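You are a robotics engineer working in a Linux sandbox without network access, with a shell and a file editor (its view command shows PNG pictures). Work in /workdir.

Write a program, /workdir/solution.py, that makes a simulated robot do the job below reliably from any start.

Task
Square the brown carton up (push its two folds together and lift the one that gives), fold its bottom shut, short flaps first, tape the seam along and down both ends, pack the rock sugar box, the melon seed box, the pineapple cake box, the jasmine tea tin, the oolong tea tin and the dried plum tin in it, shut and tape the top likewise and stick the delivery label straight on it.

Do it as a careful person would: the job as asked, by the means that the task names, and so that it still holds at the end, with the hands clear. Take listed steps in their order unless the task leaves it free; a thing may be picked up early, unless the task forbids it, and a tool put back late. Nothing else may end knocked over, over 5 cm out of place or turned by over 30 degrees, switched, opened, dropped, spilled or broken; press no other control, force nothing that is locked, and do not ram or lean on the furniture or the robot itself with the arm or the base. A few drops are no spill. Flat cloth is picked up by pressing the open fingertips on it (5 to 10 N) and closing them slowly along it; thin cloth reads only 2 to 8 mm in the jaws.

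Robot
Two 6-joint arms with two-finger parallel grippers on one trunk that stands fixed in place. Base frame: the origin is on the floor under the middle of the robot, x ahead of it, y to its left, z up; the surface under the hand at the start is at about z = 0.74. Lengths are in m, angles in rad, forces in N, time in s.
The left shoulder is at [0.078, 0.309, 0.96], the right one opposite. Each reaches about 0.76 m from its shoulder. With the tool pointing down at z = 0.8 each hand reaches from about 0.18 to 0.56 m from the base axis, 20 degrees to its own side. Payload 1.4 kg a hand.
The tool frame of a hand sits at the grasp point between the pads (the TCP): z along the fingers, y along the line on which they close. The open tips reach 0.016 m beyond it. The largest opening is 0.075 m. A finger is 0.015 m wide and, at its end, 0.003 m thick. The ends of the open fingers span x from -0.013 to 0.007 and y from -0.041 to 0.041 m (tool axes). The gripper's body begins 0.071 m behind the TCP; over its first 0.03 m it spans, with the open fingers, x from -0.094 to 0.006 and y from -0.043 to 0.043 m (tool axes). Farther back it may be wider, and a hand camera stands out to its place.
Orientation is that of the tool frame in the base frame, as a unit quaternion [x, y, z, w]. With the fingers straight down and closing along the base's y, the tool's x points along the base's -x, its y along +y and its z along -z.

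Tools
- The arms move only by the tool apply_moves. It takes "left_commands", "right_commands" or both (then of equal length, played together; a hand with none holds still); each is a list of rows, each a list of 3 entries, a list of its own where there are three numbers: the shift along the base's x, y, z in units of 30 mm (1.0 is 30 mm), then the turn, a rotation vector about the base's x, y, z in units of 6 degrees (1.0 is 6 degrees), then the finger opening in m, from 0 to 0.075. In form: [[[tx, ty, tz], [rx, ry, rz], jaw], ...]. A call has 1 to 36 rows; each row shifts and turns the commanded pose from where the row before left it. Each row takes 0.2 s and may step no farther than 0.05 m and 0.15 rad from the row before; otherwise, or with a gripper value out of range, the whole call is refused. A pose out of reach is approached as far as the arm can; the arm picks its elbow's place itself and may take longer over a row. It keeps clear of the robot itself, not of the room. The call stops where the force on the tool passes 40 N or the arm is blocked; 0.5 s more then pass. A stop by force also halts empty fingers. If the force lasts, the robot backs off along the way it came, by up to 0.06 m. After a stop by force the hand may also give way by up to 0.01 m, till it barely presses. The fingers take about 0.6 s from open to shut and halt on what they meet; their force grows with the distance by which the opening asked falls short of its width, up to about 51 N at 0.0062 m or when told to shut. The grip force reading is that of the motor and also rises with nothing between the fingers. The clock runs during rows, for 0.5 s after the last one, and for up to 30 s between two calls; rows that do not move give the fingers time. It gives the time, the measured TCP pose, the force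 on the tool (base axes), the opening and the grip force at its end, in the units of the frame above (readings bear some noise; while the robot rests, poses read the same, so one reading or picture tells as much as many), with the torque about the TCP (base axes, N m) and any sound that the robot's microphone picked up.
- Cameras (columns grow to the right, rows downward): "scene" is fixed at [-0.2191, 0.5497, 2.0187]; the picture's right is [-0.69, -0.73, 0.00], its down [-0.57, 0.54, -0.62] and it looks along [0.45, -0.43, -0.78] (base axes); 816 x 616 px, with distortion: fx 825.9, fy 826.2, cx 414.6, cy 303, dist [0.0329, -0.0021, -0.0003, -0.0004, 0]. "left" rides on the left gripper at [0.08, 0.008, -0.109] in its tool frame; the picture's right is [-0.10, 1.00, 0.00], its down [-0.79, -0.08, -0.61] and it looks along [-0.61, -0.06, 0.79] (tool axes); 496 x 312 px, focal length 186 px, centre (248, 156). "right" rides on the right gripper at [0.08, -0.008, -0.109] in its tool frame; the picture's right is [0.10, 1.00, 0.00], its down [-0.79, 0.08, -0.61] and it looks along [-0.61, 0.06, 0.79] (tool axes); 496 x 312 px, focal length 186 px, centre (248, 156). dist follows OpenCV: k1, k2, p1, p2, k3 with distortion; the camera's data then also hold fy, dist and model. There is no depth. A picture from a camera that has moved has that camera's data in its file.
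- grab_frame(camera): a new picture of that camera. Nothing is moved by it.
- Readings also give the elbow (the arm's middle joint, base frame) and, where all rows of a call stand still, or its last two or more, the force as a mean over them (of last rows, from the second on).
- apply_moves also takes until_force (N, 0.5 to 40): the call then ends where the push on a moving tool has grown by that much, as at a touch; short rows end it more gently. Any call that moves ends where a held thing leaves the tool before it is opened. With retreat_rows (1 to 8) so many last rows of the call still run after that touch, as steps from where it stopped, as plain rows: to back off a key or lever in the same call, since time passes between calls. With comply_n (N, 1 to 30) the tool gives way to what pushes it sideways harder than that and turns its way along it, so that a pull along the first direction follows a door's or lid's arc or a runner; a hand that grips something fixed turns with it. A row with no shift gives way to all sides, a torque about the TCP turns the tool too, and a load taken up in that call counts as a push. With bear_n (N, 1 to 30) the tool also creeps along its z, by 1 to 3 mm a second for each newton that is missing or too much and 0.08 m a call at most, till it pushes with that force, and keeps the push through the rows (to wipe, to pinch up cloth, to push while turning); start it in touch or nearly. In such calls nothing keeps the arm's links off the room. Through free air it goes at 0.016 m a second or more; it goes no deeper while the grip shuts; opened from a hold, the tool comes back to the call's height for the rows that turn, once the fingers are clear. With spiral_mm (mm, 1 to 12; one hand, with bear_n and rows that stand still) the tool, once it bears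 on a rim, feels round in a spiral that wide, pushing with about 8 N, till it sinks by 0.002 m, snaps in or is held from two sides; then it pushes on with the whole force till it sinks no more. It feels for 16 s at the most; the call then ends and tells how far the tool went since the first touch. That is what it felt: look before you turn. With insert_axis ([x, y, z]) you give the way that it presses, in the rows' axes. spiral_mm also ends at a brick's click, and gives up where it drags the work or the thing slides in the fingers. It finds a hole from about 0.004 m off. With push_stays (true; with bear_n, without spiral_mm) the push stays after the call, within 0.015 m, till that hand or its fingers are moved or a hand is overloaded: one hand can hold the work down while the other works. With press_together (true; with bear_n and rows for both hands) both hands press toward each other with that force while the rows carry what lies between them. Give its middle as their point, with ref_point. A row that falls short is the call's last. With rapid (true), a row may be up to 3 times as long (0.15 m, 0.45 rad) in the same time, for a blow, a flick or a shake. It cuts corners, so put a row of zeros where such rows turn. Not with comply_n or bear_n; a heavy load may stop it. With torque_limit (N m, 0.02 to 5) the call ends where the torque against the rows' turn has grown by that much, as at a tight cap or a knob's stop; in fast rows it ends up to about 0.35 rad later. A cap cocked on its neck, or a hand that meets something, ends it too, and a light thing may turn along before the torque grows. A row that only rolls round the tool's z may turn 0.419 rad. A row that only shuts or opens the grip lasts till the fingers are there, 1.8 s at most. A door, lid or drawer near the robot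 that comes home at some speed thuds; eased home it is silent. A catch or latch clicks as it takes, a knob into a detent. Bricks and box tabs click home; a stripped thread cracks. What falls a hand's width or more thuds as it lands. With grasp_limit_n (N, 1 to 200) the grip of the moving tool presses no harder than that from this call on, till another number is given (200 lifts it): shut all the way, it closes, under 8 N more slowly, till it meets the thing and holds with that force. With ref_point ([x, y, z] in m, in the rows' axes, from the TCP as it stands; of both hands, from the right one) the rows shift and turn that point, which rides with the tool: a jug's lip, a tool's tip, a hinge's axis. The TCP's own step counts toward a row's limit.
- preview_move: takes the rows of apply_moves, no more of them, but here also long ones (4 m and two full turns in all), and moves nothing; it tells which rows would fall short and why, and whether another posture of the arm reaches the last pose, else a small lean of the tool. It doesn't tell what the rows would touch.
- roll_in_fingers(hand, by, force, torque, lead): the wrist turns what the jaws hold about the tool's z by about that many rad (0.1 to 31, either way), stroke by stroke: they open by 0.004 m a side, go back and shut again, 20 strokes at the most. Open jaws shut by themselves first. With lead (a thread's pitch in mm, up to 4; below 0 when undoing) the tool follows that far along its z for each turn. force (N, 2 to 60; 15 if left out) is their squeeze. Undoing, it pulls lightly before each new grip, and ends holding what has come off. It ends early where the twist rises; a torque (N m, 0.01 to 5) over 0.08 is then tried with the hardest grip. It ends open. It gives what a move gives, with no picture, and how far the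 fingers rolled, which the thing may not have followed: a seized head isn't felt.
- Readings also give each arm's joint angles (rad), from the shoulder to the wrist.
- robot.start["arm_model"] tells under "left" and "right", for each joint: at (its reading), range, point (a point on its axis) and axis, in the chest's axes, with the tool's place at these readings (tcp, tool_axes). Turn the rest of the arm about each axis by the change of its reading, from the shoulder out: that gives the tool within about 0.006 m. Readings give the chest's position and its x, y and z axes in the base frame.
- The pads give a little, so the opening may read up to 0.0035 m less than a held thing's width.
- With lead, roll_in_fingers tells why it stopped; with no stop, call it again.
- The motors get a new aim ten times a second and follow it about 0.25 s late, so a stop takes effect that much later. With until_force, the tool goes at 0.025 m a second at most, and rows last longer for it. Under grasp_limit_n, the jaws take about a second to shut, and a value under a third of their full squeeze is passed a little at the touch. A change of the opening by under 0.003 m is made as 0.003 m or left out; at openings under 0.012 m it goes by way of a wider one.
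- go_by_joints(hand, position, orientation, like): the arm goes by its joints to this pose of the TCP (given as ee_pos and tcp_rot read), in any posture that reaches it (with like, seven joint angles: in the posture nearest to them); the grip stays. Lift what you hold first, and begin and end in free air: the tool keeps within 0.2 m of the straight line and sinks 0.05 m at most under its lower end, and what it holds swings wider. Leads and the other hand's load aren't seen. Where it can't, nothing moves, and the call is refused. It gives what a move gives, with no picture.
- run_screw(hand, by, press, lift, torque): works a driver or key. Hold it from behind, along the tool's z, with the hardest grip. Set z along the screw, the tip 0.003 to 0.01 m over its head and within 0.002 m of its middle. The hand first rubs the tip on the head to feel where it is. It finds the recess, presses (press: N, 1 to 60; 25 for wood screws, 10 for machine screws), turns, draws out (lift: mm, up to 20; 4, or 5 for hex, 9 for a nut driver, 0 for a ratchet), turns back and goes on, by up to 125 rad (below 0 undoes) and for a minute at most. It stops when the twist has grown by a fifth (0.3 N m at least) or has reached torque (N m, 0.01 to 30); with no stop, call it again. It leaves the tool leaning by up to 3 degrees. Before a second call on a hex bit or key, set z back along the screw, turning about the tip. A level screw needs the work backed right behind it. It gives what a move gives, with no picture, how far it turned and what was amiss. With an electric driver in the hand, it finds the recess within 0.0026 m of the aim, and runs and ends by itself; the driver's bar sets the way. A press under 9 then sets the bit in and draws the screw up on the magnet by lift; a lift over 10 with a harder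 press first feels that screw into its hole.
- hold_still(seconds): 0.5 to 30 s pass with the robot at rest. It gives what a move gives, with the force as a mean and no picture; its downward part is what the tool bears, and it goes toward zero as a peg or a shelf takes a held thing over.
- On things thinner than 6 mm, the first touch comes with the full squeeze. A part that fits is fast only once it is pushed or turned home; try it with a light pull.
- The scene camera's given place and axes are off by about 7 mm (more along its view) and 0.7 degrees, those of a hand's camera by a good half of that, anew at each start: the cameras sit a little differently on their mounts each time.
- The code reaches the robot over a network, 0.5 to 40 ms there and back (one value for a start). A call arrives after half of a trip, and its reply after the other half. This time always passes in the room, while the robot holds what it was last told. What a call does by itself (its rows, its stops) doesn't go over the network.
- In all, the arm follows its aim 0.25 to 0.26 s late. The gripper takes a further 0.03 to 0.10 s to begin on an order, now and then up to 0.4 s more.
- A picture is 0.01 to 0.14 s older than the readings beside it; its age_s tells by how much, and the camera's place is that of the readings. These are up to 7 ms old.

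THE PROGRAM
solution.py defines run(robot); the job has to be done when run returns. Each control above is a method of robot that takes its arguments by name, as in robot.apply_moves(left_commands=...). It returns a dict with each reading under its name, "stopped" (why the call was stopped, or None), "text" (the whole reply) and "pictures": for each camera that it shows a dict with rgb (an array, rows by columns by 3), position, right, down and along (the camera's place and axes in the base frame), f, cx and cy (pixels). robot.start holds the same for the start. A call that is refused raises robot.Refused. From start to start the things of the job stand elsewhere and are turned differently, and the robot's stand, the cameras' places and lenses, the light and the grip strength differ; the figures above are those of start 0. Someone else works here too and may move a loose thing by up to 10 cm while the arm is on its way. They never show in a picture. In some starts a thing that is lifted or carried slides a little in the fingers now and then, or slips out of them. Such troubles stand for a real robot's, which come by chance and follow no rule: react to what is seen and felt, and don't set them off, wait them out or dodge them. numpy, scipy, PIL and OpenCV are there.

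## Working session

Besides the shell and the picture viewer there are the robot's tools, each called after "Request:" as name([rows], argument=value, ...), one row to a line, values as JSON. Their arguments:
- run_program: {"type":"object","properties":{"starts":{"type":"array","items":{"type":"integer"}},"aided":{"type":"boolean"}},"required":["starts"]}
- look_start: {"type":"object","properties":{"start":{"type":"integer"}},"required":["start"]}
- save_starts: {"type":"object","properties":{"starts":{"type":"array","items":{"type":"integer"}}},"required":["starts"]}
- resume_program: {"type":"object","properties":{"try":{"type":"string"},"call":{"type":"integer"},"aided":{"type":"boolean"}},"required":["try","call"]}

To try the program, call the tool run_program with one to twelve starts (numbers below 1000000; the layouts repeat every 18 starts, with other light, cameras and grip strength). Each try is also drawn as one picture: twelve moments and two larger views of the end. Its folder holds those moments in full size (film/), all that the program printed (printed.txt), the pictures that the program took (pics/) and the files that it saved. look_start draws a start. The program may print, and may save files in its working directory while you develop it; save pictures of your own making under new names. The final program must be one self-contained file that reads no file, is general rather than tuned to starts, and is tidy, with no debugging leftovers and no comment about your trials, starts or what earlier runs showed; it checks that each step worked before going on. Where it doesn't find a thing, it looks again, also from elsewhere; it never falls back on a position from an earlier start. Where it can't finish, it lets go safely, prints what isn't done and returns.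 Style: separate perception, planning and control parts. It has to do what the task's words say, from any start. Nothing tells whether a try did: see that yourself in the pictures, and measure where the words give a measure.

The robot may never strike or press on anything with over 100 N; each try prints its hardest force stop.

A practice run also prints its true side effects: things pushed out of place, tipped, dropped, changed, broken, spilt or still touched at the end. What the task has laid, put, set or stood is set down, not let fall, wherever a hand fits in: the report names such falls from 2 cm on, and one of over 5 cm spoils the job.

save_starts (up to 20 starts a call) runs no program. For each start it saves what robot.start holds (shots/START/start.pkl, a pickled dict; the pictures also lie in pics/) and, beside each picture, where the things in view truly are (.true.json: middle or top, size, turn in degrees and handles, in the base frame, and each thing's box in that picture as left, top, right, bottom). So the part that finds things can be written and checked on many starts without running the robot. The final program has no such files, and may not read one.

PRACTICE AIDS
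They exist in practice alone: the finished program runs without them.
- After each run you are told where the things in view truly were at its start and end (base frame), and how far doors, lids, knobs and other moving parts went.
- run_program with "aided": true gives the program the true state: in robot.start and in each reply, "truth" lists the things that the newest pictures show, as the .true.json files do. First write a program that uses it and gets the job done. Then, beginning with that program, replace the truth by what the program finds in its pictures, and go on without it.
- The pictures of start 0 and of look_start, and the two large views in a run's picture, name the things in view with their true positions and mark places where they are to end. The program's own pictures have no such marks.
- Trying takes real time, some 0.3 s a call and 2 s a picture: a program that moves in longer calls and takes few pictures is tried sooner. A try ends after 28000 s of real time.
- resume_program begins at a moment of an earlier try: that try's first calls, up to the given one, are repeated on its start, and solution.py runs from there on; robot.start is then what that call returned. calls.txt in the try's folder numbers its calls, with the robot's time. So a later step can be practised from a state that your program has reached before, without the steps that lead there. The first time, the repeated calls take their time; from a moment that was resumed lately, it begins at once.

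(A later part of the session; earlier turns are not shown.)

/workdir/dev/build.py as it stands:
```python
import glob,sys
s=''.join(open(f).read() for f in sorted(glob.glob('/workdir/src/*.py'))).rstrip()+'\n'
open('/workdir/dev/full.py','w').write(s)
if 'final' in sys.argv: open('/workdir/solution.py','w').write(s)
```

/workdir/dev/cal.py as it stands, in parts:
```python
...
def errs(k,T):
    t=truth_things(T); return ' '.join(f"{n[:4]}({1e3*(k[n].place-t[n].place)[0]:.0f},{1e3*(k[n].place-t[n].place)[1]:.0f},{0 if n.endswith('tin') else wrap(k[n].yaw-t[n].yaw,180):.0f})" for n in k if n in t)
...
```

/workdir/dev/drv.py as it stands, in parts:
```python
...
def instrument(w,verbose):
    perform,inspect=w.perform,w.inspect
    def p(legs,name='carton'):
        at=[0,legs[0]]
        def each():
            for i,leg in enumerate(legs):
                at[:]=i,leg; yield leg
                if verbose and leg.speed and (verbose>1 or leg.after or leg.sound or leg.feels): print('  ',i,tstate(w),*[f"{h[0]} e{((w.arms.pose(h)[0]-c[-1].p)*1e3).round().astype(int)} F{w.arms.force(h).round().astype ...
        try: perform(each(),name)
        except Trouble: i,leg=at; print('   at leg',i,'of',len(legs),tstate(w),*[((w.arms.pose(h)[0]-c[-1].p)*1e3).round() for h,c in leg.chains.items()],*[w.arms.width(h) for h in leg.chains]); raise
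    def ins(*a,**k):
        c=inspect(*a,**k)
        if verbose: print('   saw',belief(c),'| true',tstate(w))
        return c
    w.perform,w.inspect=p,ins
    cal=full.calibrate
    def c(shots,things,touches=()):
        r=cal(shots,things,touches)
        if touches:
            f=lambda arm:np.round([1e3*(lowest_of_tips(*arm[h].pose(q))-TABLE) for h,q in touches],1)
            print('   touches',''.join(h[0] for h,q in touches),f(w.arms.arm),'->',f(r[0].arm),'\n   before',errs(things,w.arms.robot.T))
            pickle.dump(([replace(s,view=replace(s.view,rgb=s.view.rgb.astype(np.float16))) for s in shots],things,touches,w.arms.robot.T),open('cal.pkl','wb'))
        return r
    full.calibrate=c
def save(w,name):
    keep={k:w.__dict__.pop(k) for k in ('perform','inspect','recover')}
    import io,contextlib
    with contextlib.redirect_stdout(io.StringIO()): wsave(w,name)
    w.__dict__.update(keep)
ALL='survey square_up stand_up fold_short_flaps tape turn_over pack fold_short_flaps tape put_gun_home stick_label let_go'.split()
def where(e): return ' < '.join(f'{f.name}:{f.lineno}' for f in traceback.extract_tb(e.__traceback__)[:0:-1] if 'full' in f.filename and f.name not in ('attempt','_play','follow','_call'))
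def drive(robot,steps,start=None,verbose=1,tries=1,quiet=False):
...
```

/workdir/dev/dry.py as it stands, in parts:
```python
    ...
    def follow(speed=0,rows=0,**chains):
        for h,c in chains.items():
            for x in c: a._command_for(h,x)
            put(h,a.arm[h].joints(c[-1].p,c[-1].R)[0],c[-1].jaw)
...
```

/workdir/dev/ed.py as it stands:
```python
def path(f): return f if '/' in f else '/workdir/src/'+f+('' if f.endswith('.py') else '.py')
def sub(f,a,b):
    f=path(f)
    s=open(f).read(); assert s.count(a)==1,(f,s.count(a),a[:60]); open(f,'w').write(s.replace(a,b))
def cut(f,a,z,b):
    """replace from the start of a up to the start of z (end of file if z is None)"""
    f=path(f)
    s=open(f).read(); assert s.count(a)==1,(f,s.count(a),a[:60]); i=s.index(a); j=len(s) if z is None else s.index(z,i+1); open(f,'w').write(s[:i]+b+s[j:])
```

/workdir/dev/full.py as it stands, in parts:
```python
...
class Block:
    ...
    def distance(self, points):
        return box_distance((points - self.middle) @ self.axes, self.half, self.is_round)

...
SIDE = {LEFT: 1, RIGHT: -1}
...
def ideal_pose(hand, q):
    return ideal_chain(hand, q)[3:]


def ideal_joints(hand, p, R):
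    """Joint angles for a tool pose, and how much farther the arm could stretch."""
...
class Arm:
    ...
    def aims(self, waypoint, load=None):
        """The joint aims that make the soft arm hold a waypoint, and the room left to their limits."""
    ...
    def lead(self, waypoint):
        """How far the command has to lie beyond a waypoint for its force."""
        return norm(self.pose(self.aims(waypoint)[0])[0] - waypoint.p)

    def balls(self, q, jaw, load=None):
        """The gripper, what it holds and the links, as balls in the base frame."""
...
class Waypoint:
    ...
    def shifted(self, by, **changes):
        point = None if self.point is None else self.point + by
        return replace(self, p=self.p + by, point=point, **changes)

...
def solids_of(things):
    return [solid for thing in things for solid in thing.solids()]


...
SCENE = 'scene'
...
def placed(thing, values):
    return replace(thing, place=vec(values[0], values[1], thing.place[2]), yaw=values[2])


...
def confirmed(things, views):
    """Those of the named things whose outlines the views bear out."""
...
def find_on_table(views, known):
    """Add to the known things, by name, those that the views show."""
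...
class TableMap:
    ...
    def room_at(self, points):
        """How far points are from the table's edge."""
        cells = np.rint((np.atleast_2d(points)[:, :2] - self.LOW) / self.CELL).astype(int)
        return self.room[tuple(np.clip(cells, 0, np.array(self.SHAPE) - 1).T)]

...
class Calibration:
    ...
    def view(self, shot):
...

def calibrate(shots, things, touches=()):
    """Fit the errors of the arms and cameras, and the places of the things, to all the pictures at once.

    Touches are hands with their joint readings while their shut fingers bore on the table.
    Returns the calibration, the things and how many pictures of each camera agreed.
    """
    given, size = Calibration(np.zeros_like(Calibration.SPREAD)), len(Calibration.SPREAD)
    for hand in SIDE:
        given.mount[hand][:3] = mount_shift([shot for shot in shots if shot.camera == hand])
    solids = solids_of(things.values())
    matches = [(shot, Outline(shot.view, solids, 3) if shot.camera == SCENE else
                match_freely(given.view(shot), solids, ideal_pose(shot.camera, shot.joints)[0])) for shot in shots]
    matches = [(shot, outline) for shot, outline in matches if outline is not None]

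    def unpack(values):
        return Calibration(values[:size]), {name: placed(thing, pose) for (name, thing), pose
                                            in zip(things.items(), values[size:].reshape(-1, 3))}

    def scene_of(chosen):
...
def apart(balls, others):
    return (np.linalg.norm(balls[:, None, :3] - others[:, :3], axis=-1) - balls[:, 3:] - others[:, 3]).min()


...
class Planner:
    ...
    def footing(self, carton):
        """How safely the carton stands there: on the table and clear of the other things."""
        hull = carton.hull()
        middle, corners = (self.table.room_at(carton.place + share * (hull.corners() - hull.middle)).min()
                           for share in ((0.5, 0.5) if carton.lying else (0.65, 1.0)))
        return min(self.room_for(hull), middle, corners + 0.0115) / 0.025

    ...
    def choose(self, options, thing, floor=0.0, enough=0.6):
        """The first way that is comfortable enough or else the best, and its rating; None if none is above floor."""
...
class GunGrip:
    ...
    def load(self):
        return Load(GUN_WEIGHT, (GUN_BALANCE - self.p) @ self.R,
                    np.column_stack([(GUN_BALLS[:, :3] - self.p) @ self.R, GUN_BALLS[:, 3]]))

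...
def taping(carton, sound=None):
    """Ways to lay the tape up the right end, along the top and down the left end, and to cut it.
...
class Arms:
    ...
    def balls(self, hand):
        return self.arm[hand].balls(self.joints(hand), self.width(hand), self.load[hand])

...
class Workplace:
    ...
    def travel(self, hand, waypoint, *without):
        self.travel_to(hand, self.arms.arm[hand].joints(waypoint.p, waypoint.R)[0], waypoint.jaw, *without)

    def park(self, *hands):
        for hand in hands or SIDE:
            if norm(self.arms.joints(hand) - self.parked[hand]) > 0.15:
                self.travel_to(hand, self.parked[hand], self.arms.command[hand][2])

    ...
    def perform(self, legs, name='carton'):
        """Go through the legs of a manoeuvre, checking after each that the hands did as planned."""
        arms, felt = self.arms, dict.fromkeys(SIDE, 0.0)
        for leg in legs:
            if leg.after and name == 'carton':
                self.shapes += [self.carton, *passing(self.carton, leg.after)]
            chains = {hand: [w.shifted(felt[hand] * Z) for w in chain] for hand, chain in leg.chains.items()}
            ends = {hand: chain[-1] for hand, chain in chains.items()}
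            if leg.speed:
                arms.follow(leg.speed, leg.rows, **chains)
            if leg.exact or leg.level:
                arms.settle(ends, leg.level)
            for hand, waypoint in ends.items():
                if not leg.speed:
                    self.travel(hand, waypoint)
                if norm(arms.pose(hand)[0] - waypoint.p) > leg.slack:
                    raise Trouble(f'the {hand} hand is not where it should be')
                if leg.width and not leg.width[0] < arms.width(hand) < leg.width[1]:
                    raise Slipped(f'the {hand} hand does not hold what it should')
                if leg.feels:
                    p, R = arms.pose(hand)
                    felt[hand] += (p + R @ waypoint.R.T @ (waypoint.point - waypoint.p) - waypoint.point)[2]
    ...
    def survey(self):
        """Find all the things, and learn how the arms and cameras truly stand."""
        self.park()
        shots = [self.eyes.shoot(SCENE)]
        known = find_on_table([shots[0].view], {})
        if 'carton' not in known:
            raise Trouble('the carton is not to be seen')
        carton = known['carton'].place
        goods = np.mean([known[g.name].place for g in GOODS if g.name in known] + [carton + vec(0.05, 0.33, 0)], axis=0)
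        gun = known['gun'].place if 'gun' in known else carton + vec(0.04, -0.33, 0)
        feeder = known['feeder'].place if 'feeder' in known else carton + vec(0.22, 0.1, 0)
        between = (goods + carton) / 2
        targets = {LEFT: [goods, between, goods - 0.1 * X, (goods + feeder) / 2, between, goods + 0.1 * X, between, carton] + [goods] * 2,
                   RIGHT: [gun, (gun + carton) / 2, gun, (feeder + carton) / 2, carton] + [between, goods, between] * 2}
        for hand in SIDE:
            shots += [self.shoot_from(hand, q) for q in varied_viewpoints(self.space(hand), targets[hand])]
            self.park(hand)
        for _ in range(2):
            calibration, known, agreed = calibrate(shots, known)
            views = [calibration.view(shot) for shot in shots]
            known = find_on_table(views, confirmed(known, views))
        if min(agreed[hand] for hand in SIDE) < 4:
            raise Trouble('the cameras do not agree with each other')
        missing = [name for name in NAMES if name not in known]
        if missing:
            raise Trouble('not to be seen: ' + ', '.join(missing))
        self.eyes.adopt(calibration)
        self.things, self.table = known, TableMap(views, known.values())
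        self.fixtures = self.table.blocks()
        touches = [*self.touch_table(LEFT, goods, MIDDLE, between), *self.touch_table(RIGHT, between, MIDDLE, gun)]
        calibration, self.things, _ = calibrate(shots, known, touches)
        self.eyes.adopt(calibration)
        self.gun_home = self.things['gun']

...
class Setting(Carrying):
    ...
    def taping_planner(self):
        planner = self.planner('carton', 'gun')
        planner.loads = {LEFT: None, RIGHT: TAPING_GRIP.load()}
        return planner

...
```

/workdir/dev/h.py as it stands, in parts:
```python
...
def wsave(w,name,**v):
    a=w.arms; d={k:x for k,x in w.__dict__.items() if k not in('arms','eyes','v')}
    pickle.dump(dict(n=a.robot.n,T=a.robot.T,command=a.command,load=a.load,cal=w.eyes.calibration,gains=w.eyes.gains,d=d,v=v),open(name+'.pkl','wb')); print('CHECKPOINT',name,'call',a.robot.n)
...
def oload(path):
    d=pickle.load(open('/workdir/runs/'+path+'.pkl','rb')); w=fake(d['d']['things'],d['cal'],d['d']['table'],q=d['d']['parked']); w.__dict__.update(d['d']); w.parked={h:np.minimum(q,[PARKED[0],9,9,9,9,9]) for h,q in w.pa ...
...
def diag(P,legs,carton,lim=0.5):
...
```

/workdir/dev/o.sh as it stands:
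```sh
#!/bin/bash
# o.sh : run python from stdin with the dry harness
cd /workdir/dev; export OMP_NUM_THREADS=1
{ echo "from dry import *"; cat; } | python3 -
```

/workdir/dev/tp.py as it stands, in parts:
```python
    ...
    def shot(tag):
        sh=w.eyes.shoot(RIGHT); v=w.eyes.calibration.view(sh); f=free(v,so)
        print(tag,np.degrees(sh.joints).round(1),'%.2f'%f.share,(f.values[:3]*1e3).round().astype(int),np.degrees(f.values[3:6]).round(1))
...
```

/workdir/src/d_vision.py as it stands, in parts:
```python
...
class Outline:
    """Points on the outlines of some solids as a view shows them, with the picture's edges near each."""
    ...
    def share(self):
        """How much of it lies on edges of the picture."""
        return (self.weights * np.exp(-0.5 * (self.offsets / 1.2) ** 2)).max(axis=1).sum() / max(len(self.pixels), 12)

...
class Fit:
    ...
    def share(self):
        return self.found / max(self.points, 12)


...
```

```bash
cd /workdir; grep -n "class Outline" -A105 src/d_vision.py; dev/o.sh <<'E'
shots,things,touches,T=pickle.load(open('/workdir/runs/118_start71/cal.pkl','rb'))
shots=[replace(s,view=replace(s.view,rgb=s.view.rgb.astype(np.float32))) for s in shots]
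cal,th,agreed=calibrate(shots,things,touches); print(agreed,cal.mount[SCENE].round(4),errs(th,T))
print('given share',Outline(shots[0].view,solids_of(th.values()),3).share(),'cal share',Outline(cal.view(shots[0]),solids_of(th.values()),3).share())
print(errs(find_on_table([cal.view(shots[0])],{}),T))
print(errs(find_on_table([shots[0].view],{}),T))
E
```

```text
145:class Outline:
146-    """Points on the outlines of some solids as a view shows them, with the picture's edges near each."""
147-
148-    def __init__(self, view, solids, reach):
149-        owner, local, tangent = self._points(view, solids)
150-        self.owner, self.local = owner, local
151-        points = self.points(solids)
152-        rays = points - view.position
153-        distance = np.linalg.norm(rays, axis=1)
154-        keep = view.shows(points) & (points[:, 2] > TABLE - 0.004)
155-        for i, solid in enumerate(solids):
156-            keep &= (owner == i) | (solid.reach_of_rays(view.position, rays / distance[:, None]) > distance - 0.004)
157-        self.owner, self.local, points, tangent = owner[keep], local[keep], points[keep], tangent[keep]
158-        self.pixels = view.project(points)
159-        self.offsets, self.weights, self.normals = np.zeros((0, 4)), np.zeros((0, 4)), np.zeros((0, 2))
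160-        if len(points):
161-            along = view.project(points + 1e-4 * tangent) - self.pixels
162-            self.normals = np.column_stack([along[:, 1], -along[:, 0]]) / np.linalg.norm(along, axis=1, keepdims=True)
163-            middles = np.array([solid.middle for solid in solids])[self.owner]
164-            inward = view.project(points + 1e-3 * (middles - points)) - self.pixels
165-            self.normals *= -np.sign((inward * self.normals).sum(axis=1, keepdims=True))
166-            self._find_edges(view, solids, reach)
167-
168-    @staticmethod
169-    def _points(view, solids):
170-        owner, local, tangent = [0], [NONE + 99], [X]
171-        for i, solid in enumerate(solids):
172-            shape, eye = solid.shape, (view.position - solid.middle) @ solid.axes
173-            facing = shape.normals @ eye > shape.offsets
174-            rim = shape.edges[facing[shape.edges[:, 2]] != facing[shape.edges[:, 3]]] if solid.colour else []
175-            for a, b, _, _ in rim:
176-                a, b = shape.corners[a], shape.corners[b]
177-                count = int(view.focal[0] * norm(np.cross(a - eye, b - eye)) / norm((a + b) / 2 - eye) ** 2 / 5 + 0.7)
178-                count = min(count, 40) if norm(b - a) > 1.2 * BOARD else 0
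179-                owner += [i] * count
180-                local += [a + (b - a) * (k + 0.5) / count for k in range(count)]
181-                tangent += [solid.axes @ (b - a) / norm(b - a)] * count
182-        return np.array(owner), np.array(local), np.array(tangent)
183-
184-    def points(self, solids):
185-        axes = np.array([solid.axes for solid in solids])[self.owner]
186-        return np.array([solid.middle for solid in solids])[self.owner] + np.einsum('nij,nj->ni', axes, self.local)
187-
188-    def _behind(self, view, solids):
189-        """For each point: whether its own colour lies beyond it, and whether that is the same flat face."""
190-        rays = view.rays(self.pixels + 3 * self.normals)
191-        reaches = np.array([solid.reach_of_rays(view.position, rays) for solid in solids])
192-        beyond, hit = reaches.argmin(axis=0), np.isfinite(reaches.min(axis=0))
193-        colours = np.array([str(solid.colour) for solid in solids])
194-        faces, middles = np.array([s.axes[:, 2] for s in solids]), np.array([s.middle for s in solids])
195-        alike = hit & (colours[beyond] == colours[self.owner])
196-        level = (np.abs((faces[beyond] * faces[self.owner]).sum(axis=1)) > 0.95) & (
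197-            np.abs(((middles[beyond] - middles[self.owner]) * faces[self.owner]).sum(axis=1)) < 0.008)
198-        return colours[self.owner], alike, alike & level
199-
200-    def _find_edges(self, view, solids, reach):
201-        """Keep, for each point, the four likeliest edges along its normal."""
202-        colours, inner, flush = self._behind(view, solids)
203-        steps = np.arange(-reach - 4, reach + 5)
204-        line = self.pixels[:, None] + steps[:, None] * self.normals[:, None]
205-        side = self.normals[:, None, ::-1] * vec(1.3, -1.3)
206-        rgb = sum(view.sample(line + k * side) for k in (-1, 0, 1)) / 3
207-        own = np.zeros(rgb.shape[:2])
208-        for colour in set(colours):
209-            own[colours == colour] = likeness(rgb[colours == colour], colour)
210-        step = np.linalg.norm(rgb[:, 2:] - rgb[:, :-2], axis=-1) / ((rgb[:, 2:] + rgb[:, :-2]).mean(axis=-1) / 2 + 0.1)
211-        before, at, after = step[:, 2:-4], step[:, 3:-3], step[:, 4:-2]
212-        inside, outside = (own[:, :-8] + own[:, 1:-7] + own[:, 2:-6]) / 3, (own[:, 7:-1] + own[:, 8:]) / 2
213-        clear = view.is_open(line)
214-        weight = (np.clip(at / 0.12 - 0.25, 0, 1) * ((at >= before) & (at > after)) * clear[:, 2:-6] * clear[:, 6:-2]
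215-                  * np.clip(1.5 * inside, 0, 1) * np.where(inner[:, None], 0.6 * outside, 1 - 0.9 * outside))
216-        offset = steps[4:-4] + 0.5 * (before - after) / np.minimum(before - 2 * at + after, -1e-6)
217-        offset += EDGE_BIAS * np.where(colours == 'white', -1, 1)[:, None]
218-        best = np.argsort(-weight * (1 - 0.3 * np.abs(steps[4:-4]) / reach), axis=1)[:, :4]
219-        self.offsets = np.clip(np.take_along_axis(offset, best, 1), -reach - 1, reach + 1)[~flush]
220-        self.weights = np.take_along_axis(weight, best, 1)[~flush]
221-        self.owner, self.local, self.pixels, self.normals, self.inner = (
222-            a[~flush] for a in (self.owner, self.local, self.pixels, self.normals, inner))
223-
224-    def share(self):
225-        """How much of it lies on edges of the picture."""
226-        return (self.weights * np.exp(-0.5 * (self.offsets / 1.2) ** 2)).max(axis=1).sum() / max(len(self.pixels), 12)
227-
228-    def shifts(self, view, solids):
229-        """How far each point has moved along its normal, in pixels, with the view and solids changed."""
230-        return ((view.project(self.points(solids)) - self.pixels) * self.normals).sum(axis=1)
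231-
232-
233-@dataclass
234-class Fit:
235-    values: np.ndarray
236-    spread: np.ndarray      # how far off each value may still be
237-    found: float            # how many outline points lie on an edge of the picture
238-    points: int
239-
240-    @property
241-    def share(self):
242-        return self.found / max(self.points, 12)
243-
244-
245-def fit_outlines(scene, guess, spread, reaches=(16, 6, 3), tries=300, matched=None, misses=lambda values: ()):
246-    """The values near guess for which scene(values), a list of (view, solids), best fits its pictures.
247-
248-    Outlines that have been matched to their edges already may be given for the first round. Other
249-    measurements come in as misses(values), each in units of its own scatter.
250-    """
{'left': 10, 'right': 10, 'scene': 0} [ 0.003  0.01   0.017  0.004 -0.015 -0.008] cart(-3,3,-0) gun(-6,6,-0) feed(-1,3,-0) rock(3,3,-0) melo(0,4,-1) pine(1,5,-1) jasm(0,6,0) drie(3,4,0) oolo(2,2,0)
given share 0.03226349204095128 cal share 0.2652373259739886
cart(-12,-3,2) gun(-11,5,1) feed(-18,1,1) rock(-22,-2,1) melo(-19,1,0) pine(-17,-1,1) jasm(-15,-3,0) drie(-10,-7,0)
cart(-27,-12,1) gun(-27,-14,0) feed(-25,-11,0) rock(-26,-11,0) melo(-26,-11,-0) pine(-26,-12,0) jasm(-25,-12,0) drie(-16,-16,0)
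```

```bash
cd /workdir; python3 - <<'E'
import sys; sys.path.insert(0,'dev')
from ed import *
sub('d_wfind','def calibrate(shots, things, touches=()):','def calibrate(shots, things, scene_view, touches=()):')
sub('d_wfind',"""    Touches are hands with their joint readings while their shut fingers bore on the table.
""","""    The scene view is the one in which the things were placed. Touches are hands with their joint readings
    while their shut fingers bore on the table.
""")
sub('d_wfind',"Outline(shot.view, solids, 3) if shot.camera == SCENE","Outline(scene_view, solids, 4) if shot.camera == SCENE")
sub('h_work',"""        known = find_on_table([shots[0].view], {})
""","""        views = [shots[0].view]
        known = find_on_table(views, {})
""")
sub('h_work',"calibrate(shots, known)\n","calibrate(shots, known, views[0])\n")
sub('h_work',"calibrate(shots, known, touches)","calibrate(shots, known, views[0], touches)")
sub('h_work',"if min(agreed[hand] for hand in SIDE) < 4:","if min(agreed[hand] for hand in SIDE) < 4 or not agreed[SCENE]:")
sub('/workdir/dev/drv.py',"""    def c(shots,things,touches=()):
        r=cal(shots,things,touches)
""","""    def c(shots,things,sv,touches=()):
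        r=cal(shots,things,sv,touches); print('   agreed',*r[2].values(),f"scene share {Outline(r[0].view(shots[0]),solids_of(r[1].values()),3).share():.2f}")
""")
E
python3 dev/build.py; ls runs/*/cal.pkl | wc -l; cat > dev/calall.py <<'E'
from dry import *
import glob,multiprocessing
def one(f):
    shots,things,touches,T=pickle.load(open(f,'rb'))
    shots=[replace(s,view=replace(s.view,rgb=s.view.rgb.astype(np.float32))) for s in shots]
    views=[shots[0].view]; known=find_on_table(views,{}); out=''
    for _ in range(2):
        cal,known,agreed=calibrate(shots,known,views[0]); views=[cal.view(s) for s in shots]; known=find_on_table(views,confirmed(known,views))
        out+=f" {list(agreed.values())} {Outline(views[0],solids_of(known.values()),3).share():.2f}"
    cal,known,agreed=calibrate(shots,known,views[0],touches)
    print(f.split('/')[-2],out,list(agreed.values()),f"{Outline(cal.view(shots[0]),solids_of(known.values()),3).share():.2f}",errs(known,T)[:75],flush=True)
multiprocessing.Pool(2).map(one,sorted(glob.glob('/workdir/runs/118*/cal.pkl')),1)
E
cd dev; export OMP_NUM_THREADS=1; time python3 calall.py
```

```text
39
118_start29  [10, 11, 1] 0.86 [10, 11, 1] 0.86 [10, 11, 1] 0.86 cart(-1,1,0) gun(-2,4,0) feed(-1,2,-0) rock(-0,4,0) melo(-0,3,-1) pine(0,3,
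118_start38  [10, 11, 1] 0.85 [10, 11, 1] 0.85 [10, 11, 1] 0.85 cart(-1,-0,1) gun(-3,3,-0) rock(-1,1,0) melo(-12,-96,6) pine(-3,1,-1) jasm(
118_start42  [10, 11, 1] 0.83 [10, 11, 1] 0.83 [10, 11, 1] 0.83 cart(-0,-4,0) gun(2,-1,-0) feed(-3,-1,0) rock(-1,-2,-1) melo(-2,-2,0) pine(
118_start53  [10, 10, 1] 0.87 [10, 10, 1] 0.87 [10, 10, 1] 0.87 cart(-2,2,1) gun(-2,5,0) feed(-2,4,0) rock(-3,4,-1) melo(-2,5,-0) pine(-2,4
118_start64  [10, 11, 1] 0.82 [10, 11, 1] 0.82 [10, 11, 1] 0.82 cart(-0,-2,0) gun(-1,-0,0) feed(-1,1,0) melo(-1,1,1) jasm(-0,1,0) oolo(-0,0
118_start65  [10, 11, 1] 0.85 [10, 11, 1] 0.85 [10, 11, 1] 0.85 cart(-3,2,0) gun(-3,5,0) feed(-3,3,-0) rock(-1,4,-0) melo(56,-75,3) pine(-2
118_start67  [10, 11, 1] 0.84 [10, 11, 1] 0.83 [10, 11, 1] 0.83 cart(-3,-2,0) gun(-4,1,-0) feed(-3,-1,-0) rock(-2,1,-0) melo(-1,0,-1) pine(
118_start66  [10, 11, 1] 0.87 [10, 10, 1] 0.87 [10, 10, 1] 0.87 cart(-1,-1,0) gun(1,2,1) rock(-2,2,-0) melo(-3,2,-0) pine(-2,1,0) jasm(-2,2
118_start68  [10, 11, 1] 0.80 [10, 11, 1] 0.80 [10, 11, 1] 0.80 cart(-0,-2,1) gun(-1,2,0) feed(-1,2,0) melo(-1,1,-0) pine(-3,1,0) jasm(-1,0
118_start69  [10, 11, 1] 0.84 [10, 11, 1] 0.84 [10, 11, 1] 0.83 cart(-6,-5,-1) gun(-8,-3,-0) feed(-6,-4,-0) rock(-3,-3,-0) melo(-5,-3,-0) p
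118_start70  [10, 11, 1] 0.87 [10, 11, 1] 0.87 [10, 11, 1] 0.87 cart(-1,-4,1) gun(-1,1,0) feed(-3,-1,0) rock(-2,-2,-0) melo(-2,-2,1) pine(-
118_start71  [10, 10, 1] 0.88 [10, 11, 1] 0.88 [10, 10, 1] 0.88 cart(-2,3,1) gun(-1,6,1) feed(-3,6,0) rock(-5,5,0) melo(-3,5,0) pine(-3,4,0
real	1m34.442s
user	3m5.146s
sys	0m0.541s
```

```bash
cd /workdir; cat src/f6_label.py; dev/o.sh <<'E'
w=oload('118_start65/8')
for n,t in w.things.items(): print(n,t.place.round(3),round(t.yaw))
c=w.carton; P=w.taping_planner()
legs,r=P.choose(taping(c),c,-1); print(r,P.footing(c)); diag(P,legs,c,0.5)
a=w.arms.arm[RIGHT]
for x in legs[11].chains[RIGHT]:
    q,room=a.aims(x,P.loads[RIGHT]); print(np.degrees(q).round(),round(room,2), round(ideal_joints(RIGHT,*ideal_pose(RIGHT,q))[1],3))
print('table room',[(x,w.table.room_at(vec(x,-0.15,TABLE)).round(3)) for x in (0.2,0.25,0.3,0.35)])
for x,y,yaw in ((0.44,-0.14,-46),(0.44,-0.2,-46),(0.42,-0.18,-46),(0.44,-0.17,-40),(0.45,-0.22,-55)):
    s=replace(c,place=vec(x,y,TABLE),yaw=yaw); print(x,y,yaw,round(P.footing(s),2),round(P.choose(taping(s),s,-1)[1],2))
E
grep -n "out of reach" -r runs/118_start65/printed.txt | head -3
```

```text
# ======================================================================================
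# Planning: the label
# ======================================================================================

LABEL_HELD = 0.017      # of its length, between the fingers
LABEL_CARRIED = TABLE + 0.2


def label_grasp(feeder, roll, pitch=22):
    """The fingers round the label's free end, one over it and one under it."""
    return fingertip(feeder.free_end() + LABEL_HELD * heading(feeder.yaw), aim(feeder.yaw, pitch, roll), jaw=0.035)


def taking_label(feeder, hand, roll):
    """Ways to pinch the label's free end and lift it off the feeder."""
    for pitch in (22, 14, 30):
        grasp, back = label_grasp(feeder, roll, pitch), -heading(feeder.yaw)
        before, shut = grasp.shifted(0.035 * back), replace(grasp, jaw=0)
        yield [reach(hand, before.shifted(0.02 * back + 0.02 * Z)), move(hand, before, exact=True),
               move(hand, grasp, speed=0.04, exact=True, slack=0.008), move(hand, shut, rows=4),
               move(hand, shut.shifted(0.015 * back + 0.015 * Z), shut.shifted(0.04 * back + 0.06 * Z),
                    shut.shifted(0.04 * back + (LABEL_CARRIED - LABEL_LEVEL) * Z), speed=0.05)]


def laying_label(carton, feeder, hand, roll):
    """Ways to lay the held label on the carton, far end first, and to let go while the other hand holds it down."""
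    other = OTHER[hand]
    yaw = carton.yaw + 180 * int(carton.along @ (carton.place - arm_base(hand)) < 0)
    ahead = azimuth(carton.place - arm_base(other))
    start = at_height(feeder.free_end() - 0.02 * heading(feeder.yaw), LABEL_CARRIED)
    for steep, swing, half in itertools.product((70, 55), (0, 40, -40), (-1, 1)):
        middle = label_on(carton, half).place

        def holding(onward, up, jaw=0.0):
            tip = middle + (onward + LABEL_HELD - LABEL_SIZE[0] / 2) * heading(yaw) + up * Z
            return fingertip(tip, aim(yaw, 26, roll), jaw=jaw)

        def dab(onward, push, up=0.0):
            return pressing(middle + onward * heading(yaw) + up * Z, aim(ahead + swing, steep), push)

        above = holding(0.018, LABEL_CARRIED - middle[2])
        yield [move(hand, *(fingertip(start + t * (above.point - start), aim(feeder.yaw + t * wrap(yaw - feeder.yaw), 26, roll))
                            for t in np.linspace(0, 1, 5))),
               move(hand, holding(0.018, 0.07), exact=True, slack=0.008),
               move(hand, holding(0.017, 0.055), holding(0.008, 0.035), holding(0.002, 0.018), holding(0, 0.007), rows=3),
               reach(other, dab(0.035, 0, 0.06)),
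               move(other, dab(0.035, 0, 0.01), dab(0.035, 6), dab(0.035, 6), dab(0.035, 0, 0.01),
                    dab(0.01, 0, 0.01), dab(0.01, 7), rows=3),
               move(hand, holding(0, 0.01, 0.01), rows=4),
               move(hand, holding(-0.03, 0.012, 0.01), holding(-0.045, 0.02, 0.01), holding(-0.045, 0.06, 0.01), speed=0.04),
               move(other, dab(0.01, 0), dab(0.01, 0, 0.06), rows=3)]


def smoothing(label):
    """Ways to rub the label down in three lanes, with the smooth side of the fingers trailing."""
    for hand, flip, swing in itertools.product((RIGHT, LEFT), (0, 180), (0, 30, -30)):
        onward, aside = heading(label.yaw + flip), heading(label.yaw + flip + 90)

        def at(along, lane, push, up=0.0):
            return pressing(label.place + along * onward + lane * aside + up * Z, aim(label.yaw + flip + swing, 42), push)

        yield [reach(hand, at(0.05, 0, 0, 0.06)),
               *(move(hand, at(0.05, lane, 0, 0.012), at(0.05, lane, 0), at(0.05, lane, 6),
                      *(at(along, lane, 6) for along in np.linspace(0.05, -0.055, 6)),
                      at(-0.052, lane, 0), at(-0.052, lane, 0, 0.015), rows=3) for lane in (0, 0.025, -0.025)),
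               move(hand, at(-0.052, -0.025, 0, 0.06))]


carton [ 0.433 -0.166  0.74 ] -54
feeder [ 0.576 -0.087  0.74 ] 0
gun [ 0.379 -0.543  0.74 ] 18
0.3138443897418587 0.6247001053946627
 leg 13 rightc 0.31 #2 block 34 [0.   0.   0.45] ball 34/55
 leg 15 lefta 0.40 #0 allowed; apart -0.003
  File "<stdin>", line 7, in <module>
KeyError: 'right'
```

```bash
cd /workdir; dev/o.sh <<'E'
for run in ('118_start65/8','118_start29/8','118_start67/8','118_start69/8','118_start70/8','118_start53/8','118_start38/8'):
    w=oload(run)
    c=w.carton; P=w.taping_planner()
    legs,r=P.choose(taping(c),c,-1)
    a=w.arms.arm[LEFT]; ar=w.arms.arm[RIGHT]
    R=ar.balls(ar.aims(legs[10].chains[RIGHT][-1],P.loads[RIGHT])[0],0.02)
    x=legs[11].chains[LEFT][-1]
    q,room=a.aims(x); b=a.balls(q,0)[:-4]
    print(run,c.place.round(3),round(c.yaw),round(r,2),np.degrees(q).round(),round(room,2), round(ideal_joints(LEFT,*ideal_pose(LEFT,q))[1],3),'apart',round(apart(b,R),3),'trunk',round((KEPT_OFF[0].distance(b[:,:3])-b[:,3]).min(),3),'lead',round(a.lead(x),3))
E
grep -n "reach" runs/118_start65/calls.txt | head
```

```text
118_start65/8 [ 0.433 -0.166  0.74 ] -54 0.31 [ 41.  60.  54.  52.  66. -45.] 0.28 0.032 apart 0.013 trunk 0.152 lead 0.079
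118_start29/8 [ 0.434 -0.166  0.74 ] -55 0.35 [ 41.  61.  53.  53.  66. -46.] 0.27 0.029 apart 0.012 trunk 0.154 lead 0.079
118_start67/8 [ 0.469 -0.135  0.74 ] -45 0.63 [ 35.  62.  51.  57.  62. -51.] 0.24 0.027 apart 0.033 trunk 0.16 lead 0.074
118_start69/8 [ 0.432 -0.165  0.74 ] -55 0.34 [ 40.  57.  61.  48.  65. -41.] 0.38 0.042 apart 0.017 trunk 0.166 lead 0.077
118_start70/8 [ 0.434 -0.151  0.74 ] -55 0.33 [ 39.  55.  64.  47.  65. -47.] 0.44 0.048 apart 0.02 trunk 0.173 lead 0.075
118_start53/8 [ 0.465 -0.135  0.74 ] -46 0.66 [ 36.  64.  47.  60.  63. -52.] 0.2 0.022 apart 0.027 trunk 0.155 lead 0.074
118_start38/8 [ 0.453 -0.134  0.74 ] -51 0.37 [ 37.  58.  59.  51.  66. -43.] 0.37 0.04 apart 0.015 trunk 0.168 lead 0.077
```

```bash
cd /workdir; cat > dev/x1.py <<'E'
from dry import *
def run(robot):
    o=oload('118_start65/8'); c=o.carton; P=o.taping_planner(); legs,r=P.choose(taping(c),c,-1)
    w=Job(Rec(robot)); a=w.arms; a.arm=o.arms.arm; w.fixtures=[]; w.park()
    a.load[RIGHT]=P.loads[RIGHT]
    x=legs[10].chains[RIGHT][-1]
    w.travel(RIGHT,x.shifted(0.05*Z)); a.go(RIGHT,x)
    w.travel(LEFT,legs[11].chains[LEFT][0].shifted(0.05*Z)); a.go(LEFT,legs[11].chains[LEFT][0])
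    call=a._call
    def prev(method,**k):
        print(robot.preview_move(**k)['text'][:900]); raise SystemExit
    a._call=prev
    try: a.follow(0.08,3,**legs[11].chains)
    except SystemExit: pass
E
cat > solution.py <<'E'
import sys; sys.path.insert(0,'/workdir/dev')
from x1 import *
E
python3 -c "import solution"
```

```text
(no output)
```

Request:
run_program(starts=[65], aided=true)

```text
start 65: the program ran to its end; ended at 17 s after 7 calls; force stops 0; side effects: none; picture: runs/119_start65/film.png
truly, at the start (base frame, m): rock sugar box middle [0.285, 0.217, 0.758], turned 1.0 degrees; brown carton inside top [0.343, -0.172, 0.818], turned -104.0 degrees; melon seed box middle [0.474, 0.027, 0.759], turned 14.0 degrees; pineapple cake box middle [0.512, 0.194, 0.755], turned -158.0 degrees; jasmine tea tin middle [0.353, 0.089, 0.76], turned 28.0 degrees; oolong tea tin middle [0.66, 0.014, 0.76], turned -2.0 degrees; dried plum tin middle [0.558, 0.087, 0.757], turned -28.0 degrees; delivery label middle [0.579, -0.09, 0.815], turned -90.0 degrees; brown carton left wall middle [0.395, -0.149, 0.748], turned to 2.0 degrees (shut 90.0, open 0.0); brown carton back wall middle [0.35, -0.328, 0.751], turned to 178.0 degrees (shut 90.0, open 0.0); brown carton front bottom flap middle [0.3, -0.161, 0.742], turned to 0.0 degrees (shut 90.0, open 0.0); brown carton left bottom flap middle [0.312, -0.128, 0.748], turned to 0.0 degrees (shut 90.0, open 0.0); brown carton front top flap middle [0.472, -0.204, 0.742], turned to 0.0 degrees (shut 90.0, open 0.0); brown carton left top flap middle [0.477, -0.169, 0.748], turned to 0.0 degrees (shut 90.0, open 0.0); brown carton back bottom flap middle [0.264, -0.307, 0.751], turned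 to 0.0 degrees (shut 90.0, open 0.0); brown carton back top flap middle [0.436, -0.35, 0.751], turned to 0.0 degrees (shut 90.0, open 0.0)
truly, at the end (base frame, m): rock sugar box middle [0.285, 0.217, 0.758], turned 1.0 degrees; brown carton inside top [0.343, -0.172, 0.818], turned -104.0 degrees; melon seed box middle [0.474, 0.027, 0.759], turned 14.0 degrees; pineapple cake box middle [0.512, 0.194, 0.755], turned -158.0 degrees; jasmine tea tin middle [0.353, 0.089, 0.76], turned 28.0 degrees; oolong tea tin middle [0.66, 0.014, 0.76], turned -2.0 degrees; dried plum tin middle [0.558, 0.087, 0.757], turned -28.0 degrees; delivery label middle [0.579, -0.09, 0.815], turned -90.0 degrees; brown carton left top flap middle [0.477, -0.169, 0.748], turned to 0.0 degrees (shut 90.0, open 0.0); brown carton left wall middle [0.395, -0.149, 0.748], turned to 2.0 degrees (shut 90.0, open 0.0); label feeder middle [0.605, -0.09, 0.777], turned -90.0 degrees; brown carton front top flap middle [0.472, -0.204, 0.742], turned to 0.0 degrees (shut 90.0, open 0.0); brown carton left bottom flap middle [0.312, -0.128, 0.748], turned to 0.0 degrees (shut 90.0, open 0.0); brown carton front bottom flap middle [0.3, -0.161, 0.742], turned to 0.0 degrees (shut 90.0, open 0.0); brown carton back top flap middle [0.436, -0.35, 0.751], turned to 0.0 degrees (shut 90.0, open 0.0); brown carton back wall middle [0.35, -0.328, 0.751], turned to 178.0 degrees (shut 90.0, open 0.0)
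truly, parts that move: brown carton left wall turns from 90 (shut) to 0 (open) degrees: 2 at the start, 2 to 2 on the way, 2 at the end; brown carton back wall turns from 90 (shut) to 0 (open) degrees: 178 at the start, 178 to 178 on the way, 178 at the end; brown carton front bottom flap turns from 90 (shut) to 0 (open) degrees: 0 at the start, 0 to 0 on the way, 0 at the end; brown carton left bottom flap turns from 90 (shut) to 0 (open) degrees: 0 at the start, 0 to 0 on the way, 0 at the end; brown carton front top flap turns from 90 (shut) to 0 (open) degrees: 0 at the start, 0 to 0 on the way, 0 at the end; brown carton left top flap turns from 90 (shut) to 0 (open) degrees: 0 at the start, 0 to 0 on the way, 0 at the end; brown carton back bottom flap turns from 90 (shut) to 0 (open) degrees: 0 at the start, 0 to 0 on the way, 0 at the end; brown carton back top flap turns from 90 (shut) to 0 (open) degrees: 0 at the start, 0 to 0 on the way, 0 at the end
every row is in reach
```

```bash
cd /workdir; python3 - <<'E'
import sys; sys.path.insert(0,'dev')
from ed import *
sub('h_work',"""            if leg.speed:
                arms.follow(leg.speed, leg.rows, **chains)
""","""            try:
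                if leg.speed:
                    arms.follow(leg.speed, leg.rows, **chains)
            except FellShort:
                arms.follow(leg.speed, 4, **{hand: [replace(w, force=0.8 * w.force)] for hand, w in ends.items()})
""")
sub('/workdir/dev/drv.py',"""    cal=full.calibrate
""","""    call=w.arms._call
    def cl(method,**k):
        r=call(method,**k)
        if 'out of reach' in r['text']: print('   short:',[l[:300] for l in r['text'].split('\\n') if 'out of reach' in l])
        return r
    w.arms._call=cl
    cal=full.calibrate
""")
sub('/workdir/dev/drv.py',"""    import io,contextlib
    with contextlib.redirect_stdout(io.StringIO()): wsave(w,name)
""","""    import io,contextlib
    cl=w.arms.__dict__.pop('_call')
    with contextlib.redirect_stdout(io.StringIO()): wsave(w,name)
    w.arms._call=cl
""")
E
grep -n "def wsave" -A22 dev/h.py; cat src/j_pack.py; dev/o.sh <<'E'
w=oload('118_start64/trouble')
for n,t in w.things.items(): print(n,t.place.round(3),round(t.yaw))
print(w.carton)
w7=oload('118_start64/7'); print(w7.carton)
E
tail -12 runs/118_start64/log.txt | cut -c1-250
```

```text
39:def wsave(w,name,**v):
40-    a=w.arms; d={k:x for k,x in w.__dict__.items() if k not in('arms','eyes','v')}
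41-    pickle.dump(dict(n=a.robot.n,T=a.robot.T,command=a.command,load=a.load,cal=w.eyes.calibration,gains=w.eyes.gains,d=d,v=v),open(name+'.pkl','wb')); print('CHECKPOINT',name,'call',a.robot.n)
42-def wload(robot,path,cls=None):
43-    d=pickle.load(open('/workdir/runs/'+path+'.pkl','rb')); cls=cls or getattr(full,'Job',Workplace); w=cls.__new__(cls)
44-    w.arms=Arms(Rec(robot,d['n'],d['T'])); w.eyes=Eyes(w.arms); w.eyes.adopt(d['cal']); w.eyes.gains=d['gains']; w.arms.command=d['command']; w.arms.load=d['load']; w.__dict__.update(d['d']); w.fixtures=w.table.blocks(); w.v=type('V',(),d['v'])
45-    return w
46-def fake(things,cal=None,table=None,fixtures=None,q=None):
47-    """offline workplace with arms at given joints"""
48-    class R: pass
49-    r=R(); r.start={}; q=q or {h:PARKED for h in SIDE}
50-    for h in SIDE:
51-        p,M=ideal_pose(h,q[h]); r.start.update({h+'_ee_pos':p,h+'_tcp_rot':Rotation.from_matrix(M).as_quat(),h+'_joint angles':np.insert(q[h],2,0),h+'_width':OPEN})
52-    w=Job.__new__(Job); w.arms=Arms(r); w.eyes=Eyes(w.arms); w.eyes.adopt(cal or Calibration()); w.things=dict(things); w.table=table; w.fixtures=fixtures if fixtures is not None else table.blocks(); w.parked=q; w.packed=[]
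53-    return w
54-def oload(path):
55-    d=pickle.load(open('/workdir/runs/'+path+'.pkl','rb')); w=fake(d['d']['things'],d['cal'],d['d']['table'],q=d['d']['parked']); w.__dict__.update(d['d']); w.parked={h:np.minimum(q,[PARKED[0],9,9,9,9,9]) for h,q in w.parked.items()}; w.T=d['T']; w.fixtures=w.table.blocks(); return w
56-def why(space,w,fingers=True):
57-    q,room=space.arm.joints(w.p,w.R); b=space.arm.balls(q,w.jaw,space.load)[0 if fingers else TIP_BALLS:-4]
58-    g=box_distance((b[None,:,:3]-space.middles[:,None])@space.axes,space.halves[:,None],space.rounds)-b[:,3]; i,j=np.unravel_index(g.argmin(),g.shape)
59-    return f'room {room:.2f} q {np.degrees(q).round()} clr {space.clearance(q,w.jaw,fingers):.3f} block {space.middles[i]} {g.min():.3f} ball {j-len(b)} table {(b[:,2]-b[:,3]).min()-TABLE:.3f}'
60-import traceback
61-def watch(w):
# ======================================================================================
# The job: packing
# ======================================================================================

class Packing(Setting):
    def place_for_packing(self):
        def work(carton):
            return [(entering(carton, slot, FLOOR + 0.04 * (slot.below is not None)), carton) for slot in SLOTS]

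        self.make_room(work, vec(0.41, -0.19, TABLE), -12, 24, 0.3)

    def next_carry(self):
        """The next good's way into its slot or, if none has one, to a spot from where it has."""
        slot = SLOTS[len(self.packed)]
        level = FLOOR if slot.below is None else FLOOR + self.packed[slot.below].size[2]
        planner = PackingPlanner(self.space, self.carton, slot, level)
        goods = self.loose_goods()
        for kinds in slot.kinds:
            fitting = [good for good in goods if good.is_round in kinds and good.size[2] < slot.room]
            carry = max(map(planner.direct, fitting), key=lambda pair: pair[1], default=[None])[0] or next(
                filter(None, (planner.by_way_of(good, self.free_spots(good, vec(0.38, 0, TABLE), 0.06)) for good in fitting)), None)
            if carry:
                return carry
        raise Trouble('no way to pack the ' + ' or the '.join(good.name for good in goods))

    def pack(self):
        self.attempt(self.place_for_packing)
        for _ in range(4 * len(GOODS)):
            if len(self.packed) < len(GOODS):
                self.attempt(self.make_carry, self.next_carry)
        if len(self.packed) < len(GOODS):
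            raise Trouble('the goods are not all packed')
        self.attempt(self.inspect)


carton [ 0.483 -0.192  0.74 ] -54
feeder [0.528 0.011 0.74 ] 0
gun [ 0.325 -0.446  0.74 ] 19
Carton(place=array([ 0.483, -0.192,  0.74 ]), yaw=np.float64(-53.96326532904857), lying=False, taped=True, shear=np.float64(89.66713731212914), flaps={'left': np.float64(60.71248921862602), 'right': np.float64(83.10023505430402), 'near': np.float64(46.4137202296102), 'far': np.float64(45.852401729063445)})
Carton(place=array([ 0.397, -0.102,  0.74 ]), yaw=np.float64(-86.06901503020563), lying=False, taped=True, shear=np.float64(90.8368717956247), flaps={'left': np.float64(76.19120943616497), 'right': np.float64(50.05867738284796), 'near': 0.0, 'far': 0.0})
   recover at call 850 [ 547 -149  792] y-55 t90 sh90 B 92 90 90 90 T 93 86 45 46
   saw [ 421 -237  793] y-54 sh90 60 86 46 46 | true [ 547 -149  792] y-55 t90 sh90 B 92 90 90 90 T 93 86 45 46
Trying again: no way to move the carton.
   recover at call 858 [ 547 -149  792] y-55 t90 sh90 B 92 90 90 90 T 93 86 45 46
   saw [ 421 -237  793] y-54 sh89 60 84 46 46 | true [ 547 -149  792] y-55 t90 sh90 B 92 90 90 90 T 93 86 45 46
Trying again: no way to move the carton.
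   recover at call 866 [ 547 -149  792] y-55 t90 sh90 B 92 90 90 90 T 93 86 45 46
   saw [ 421 -236  793] y-54 sh90 60 85 46 46 | true [ 547 -149  792] y-55 t90 sh90 B 92 90 90 90 T 93 86 45 46
Trying again: no way to move the carton.
   recover at call 874 [ 547 -149  792] y-55 t90 sh90 B 92 90 90 90 T 93 86 45 46
   saw [ 421 -236  793] y-54 sh90 61 83 46 46 | true [ 547 -149  792] y-55 t90 sh90 B 92 90 90 90 T 93 86 45 46
TROUBLE in 8 no way to move the carton | manoeuvre:2685 < make_room:2964 < tape:3083 call 883
```

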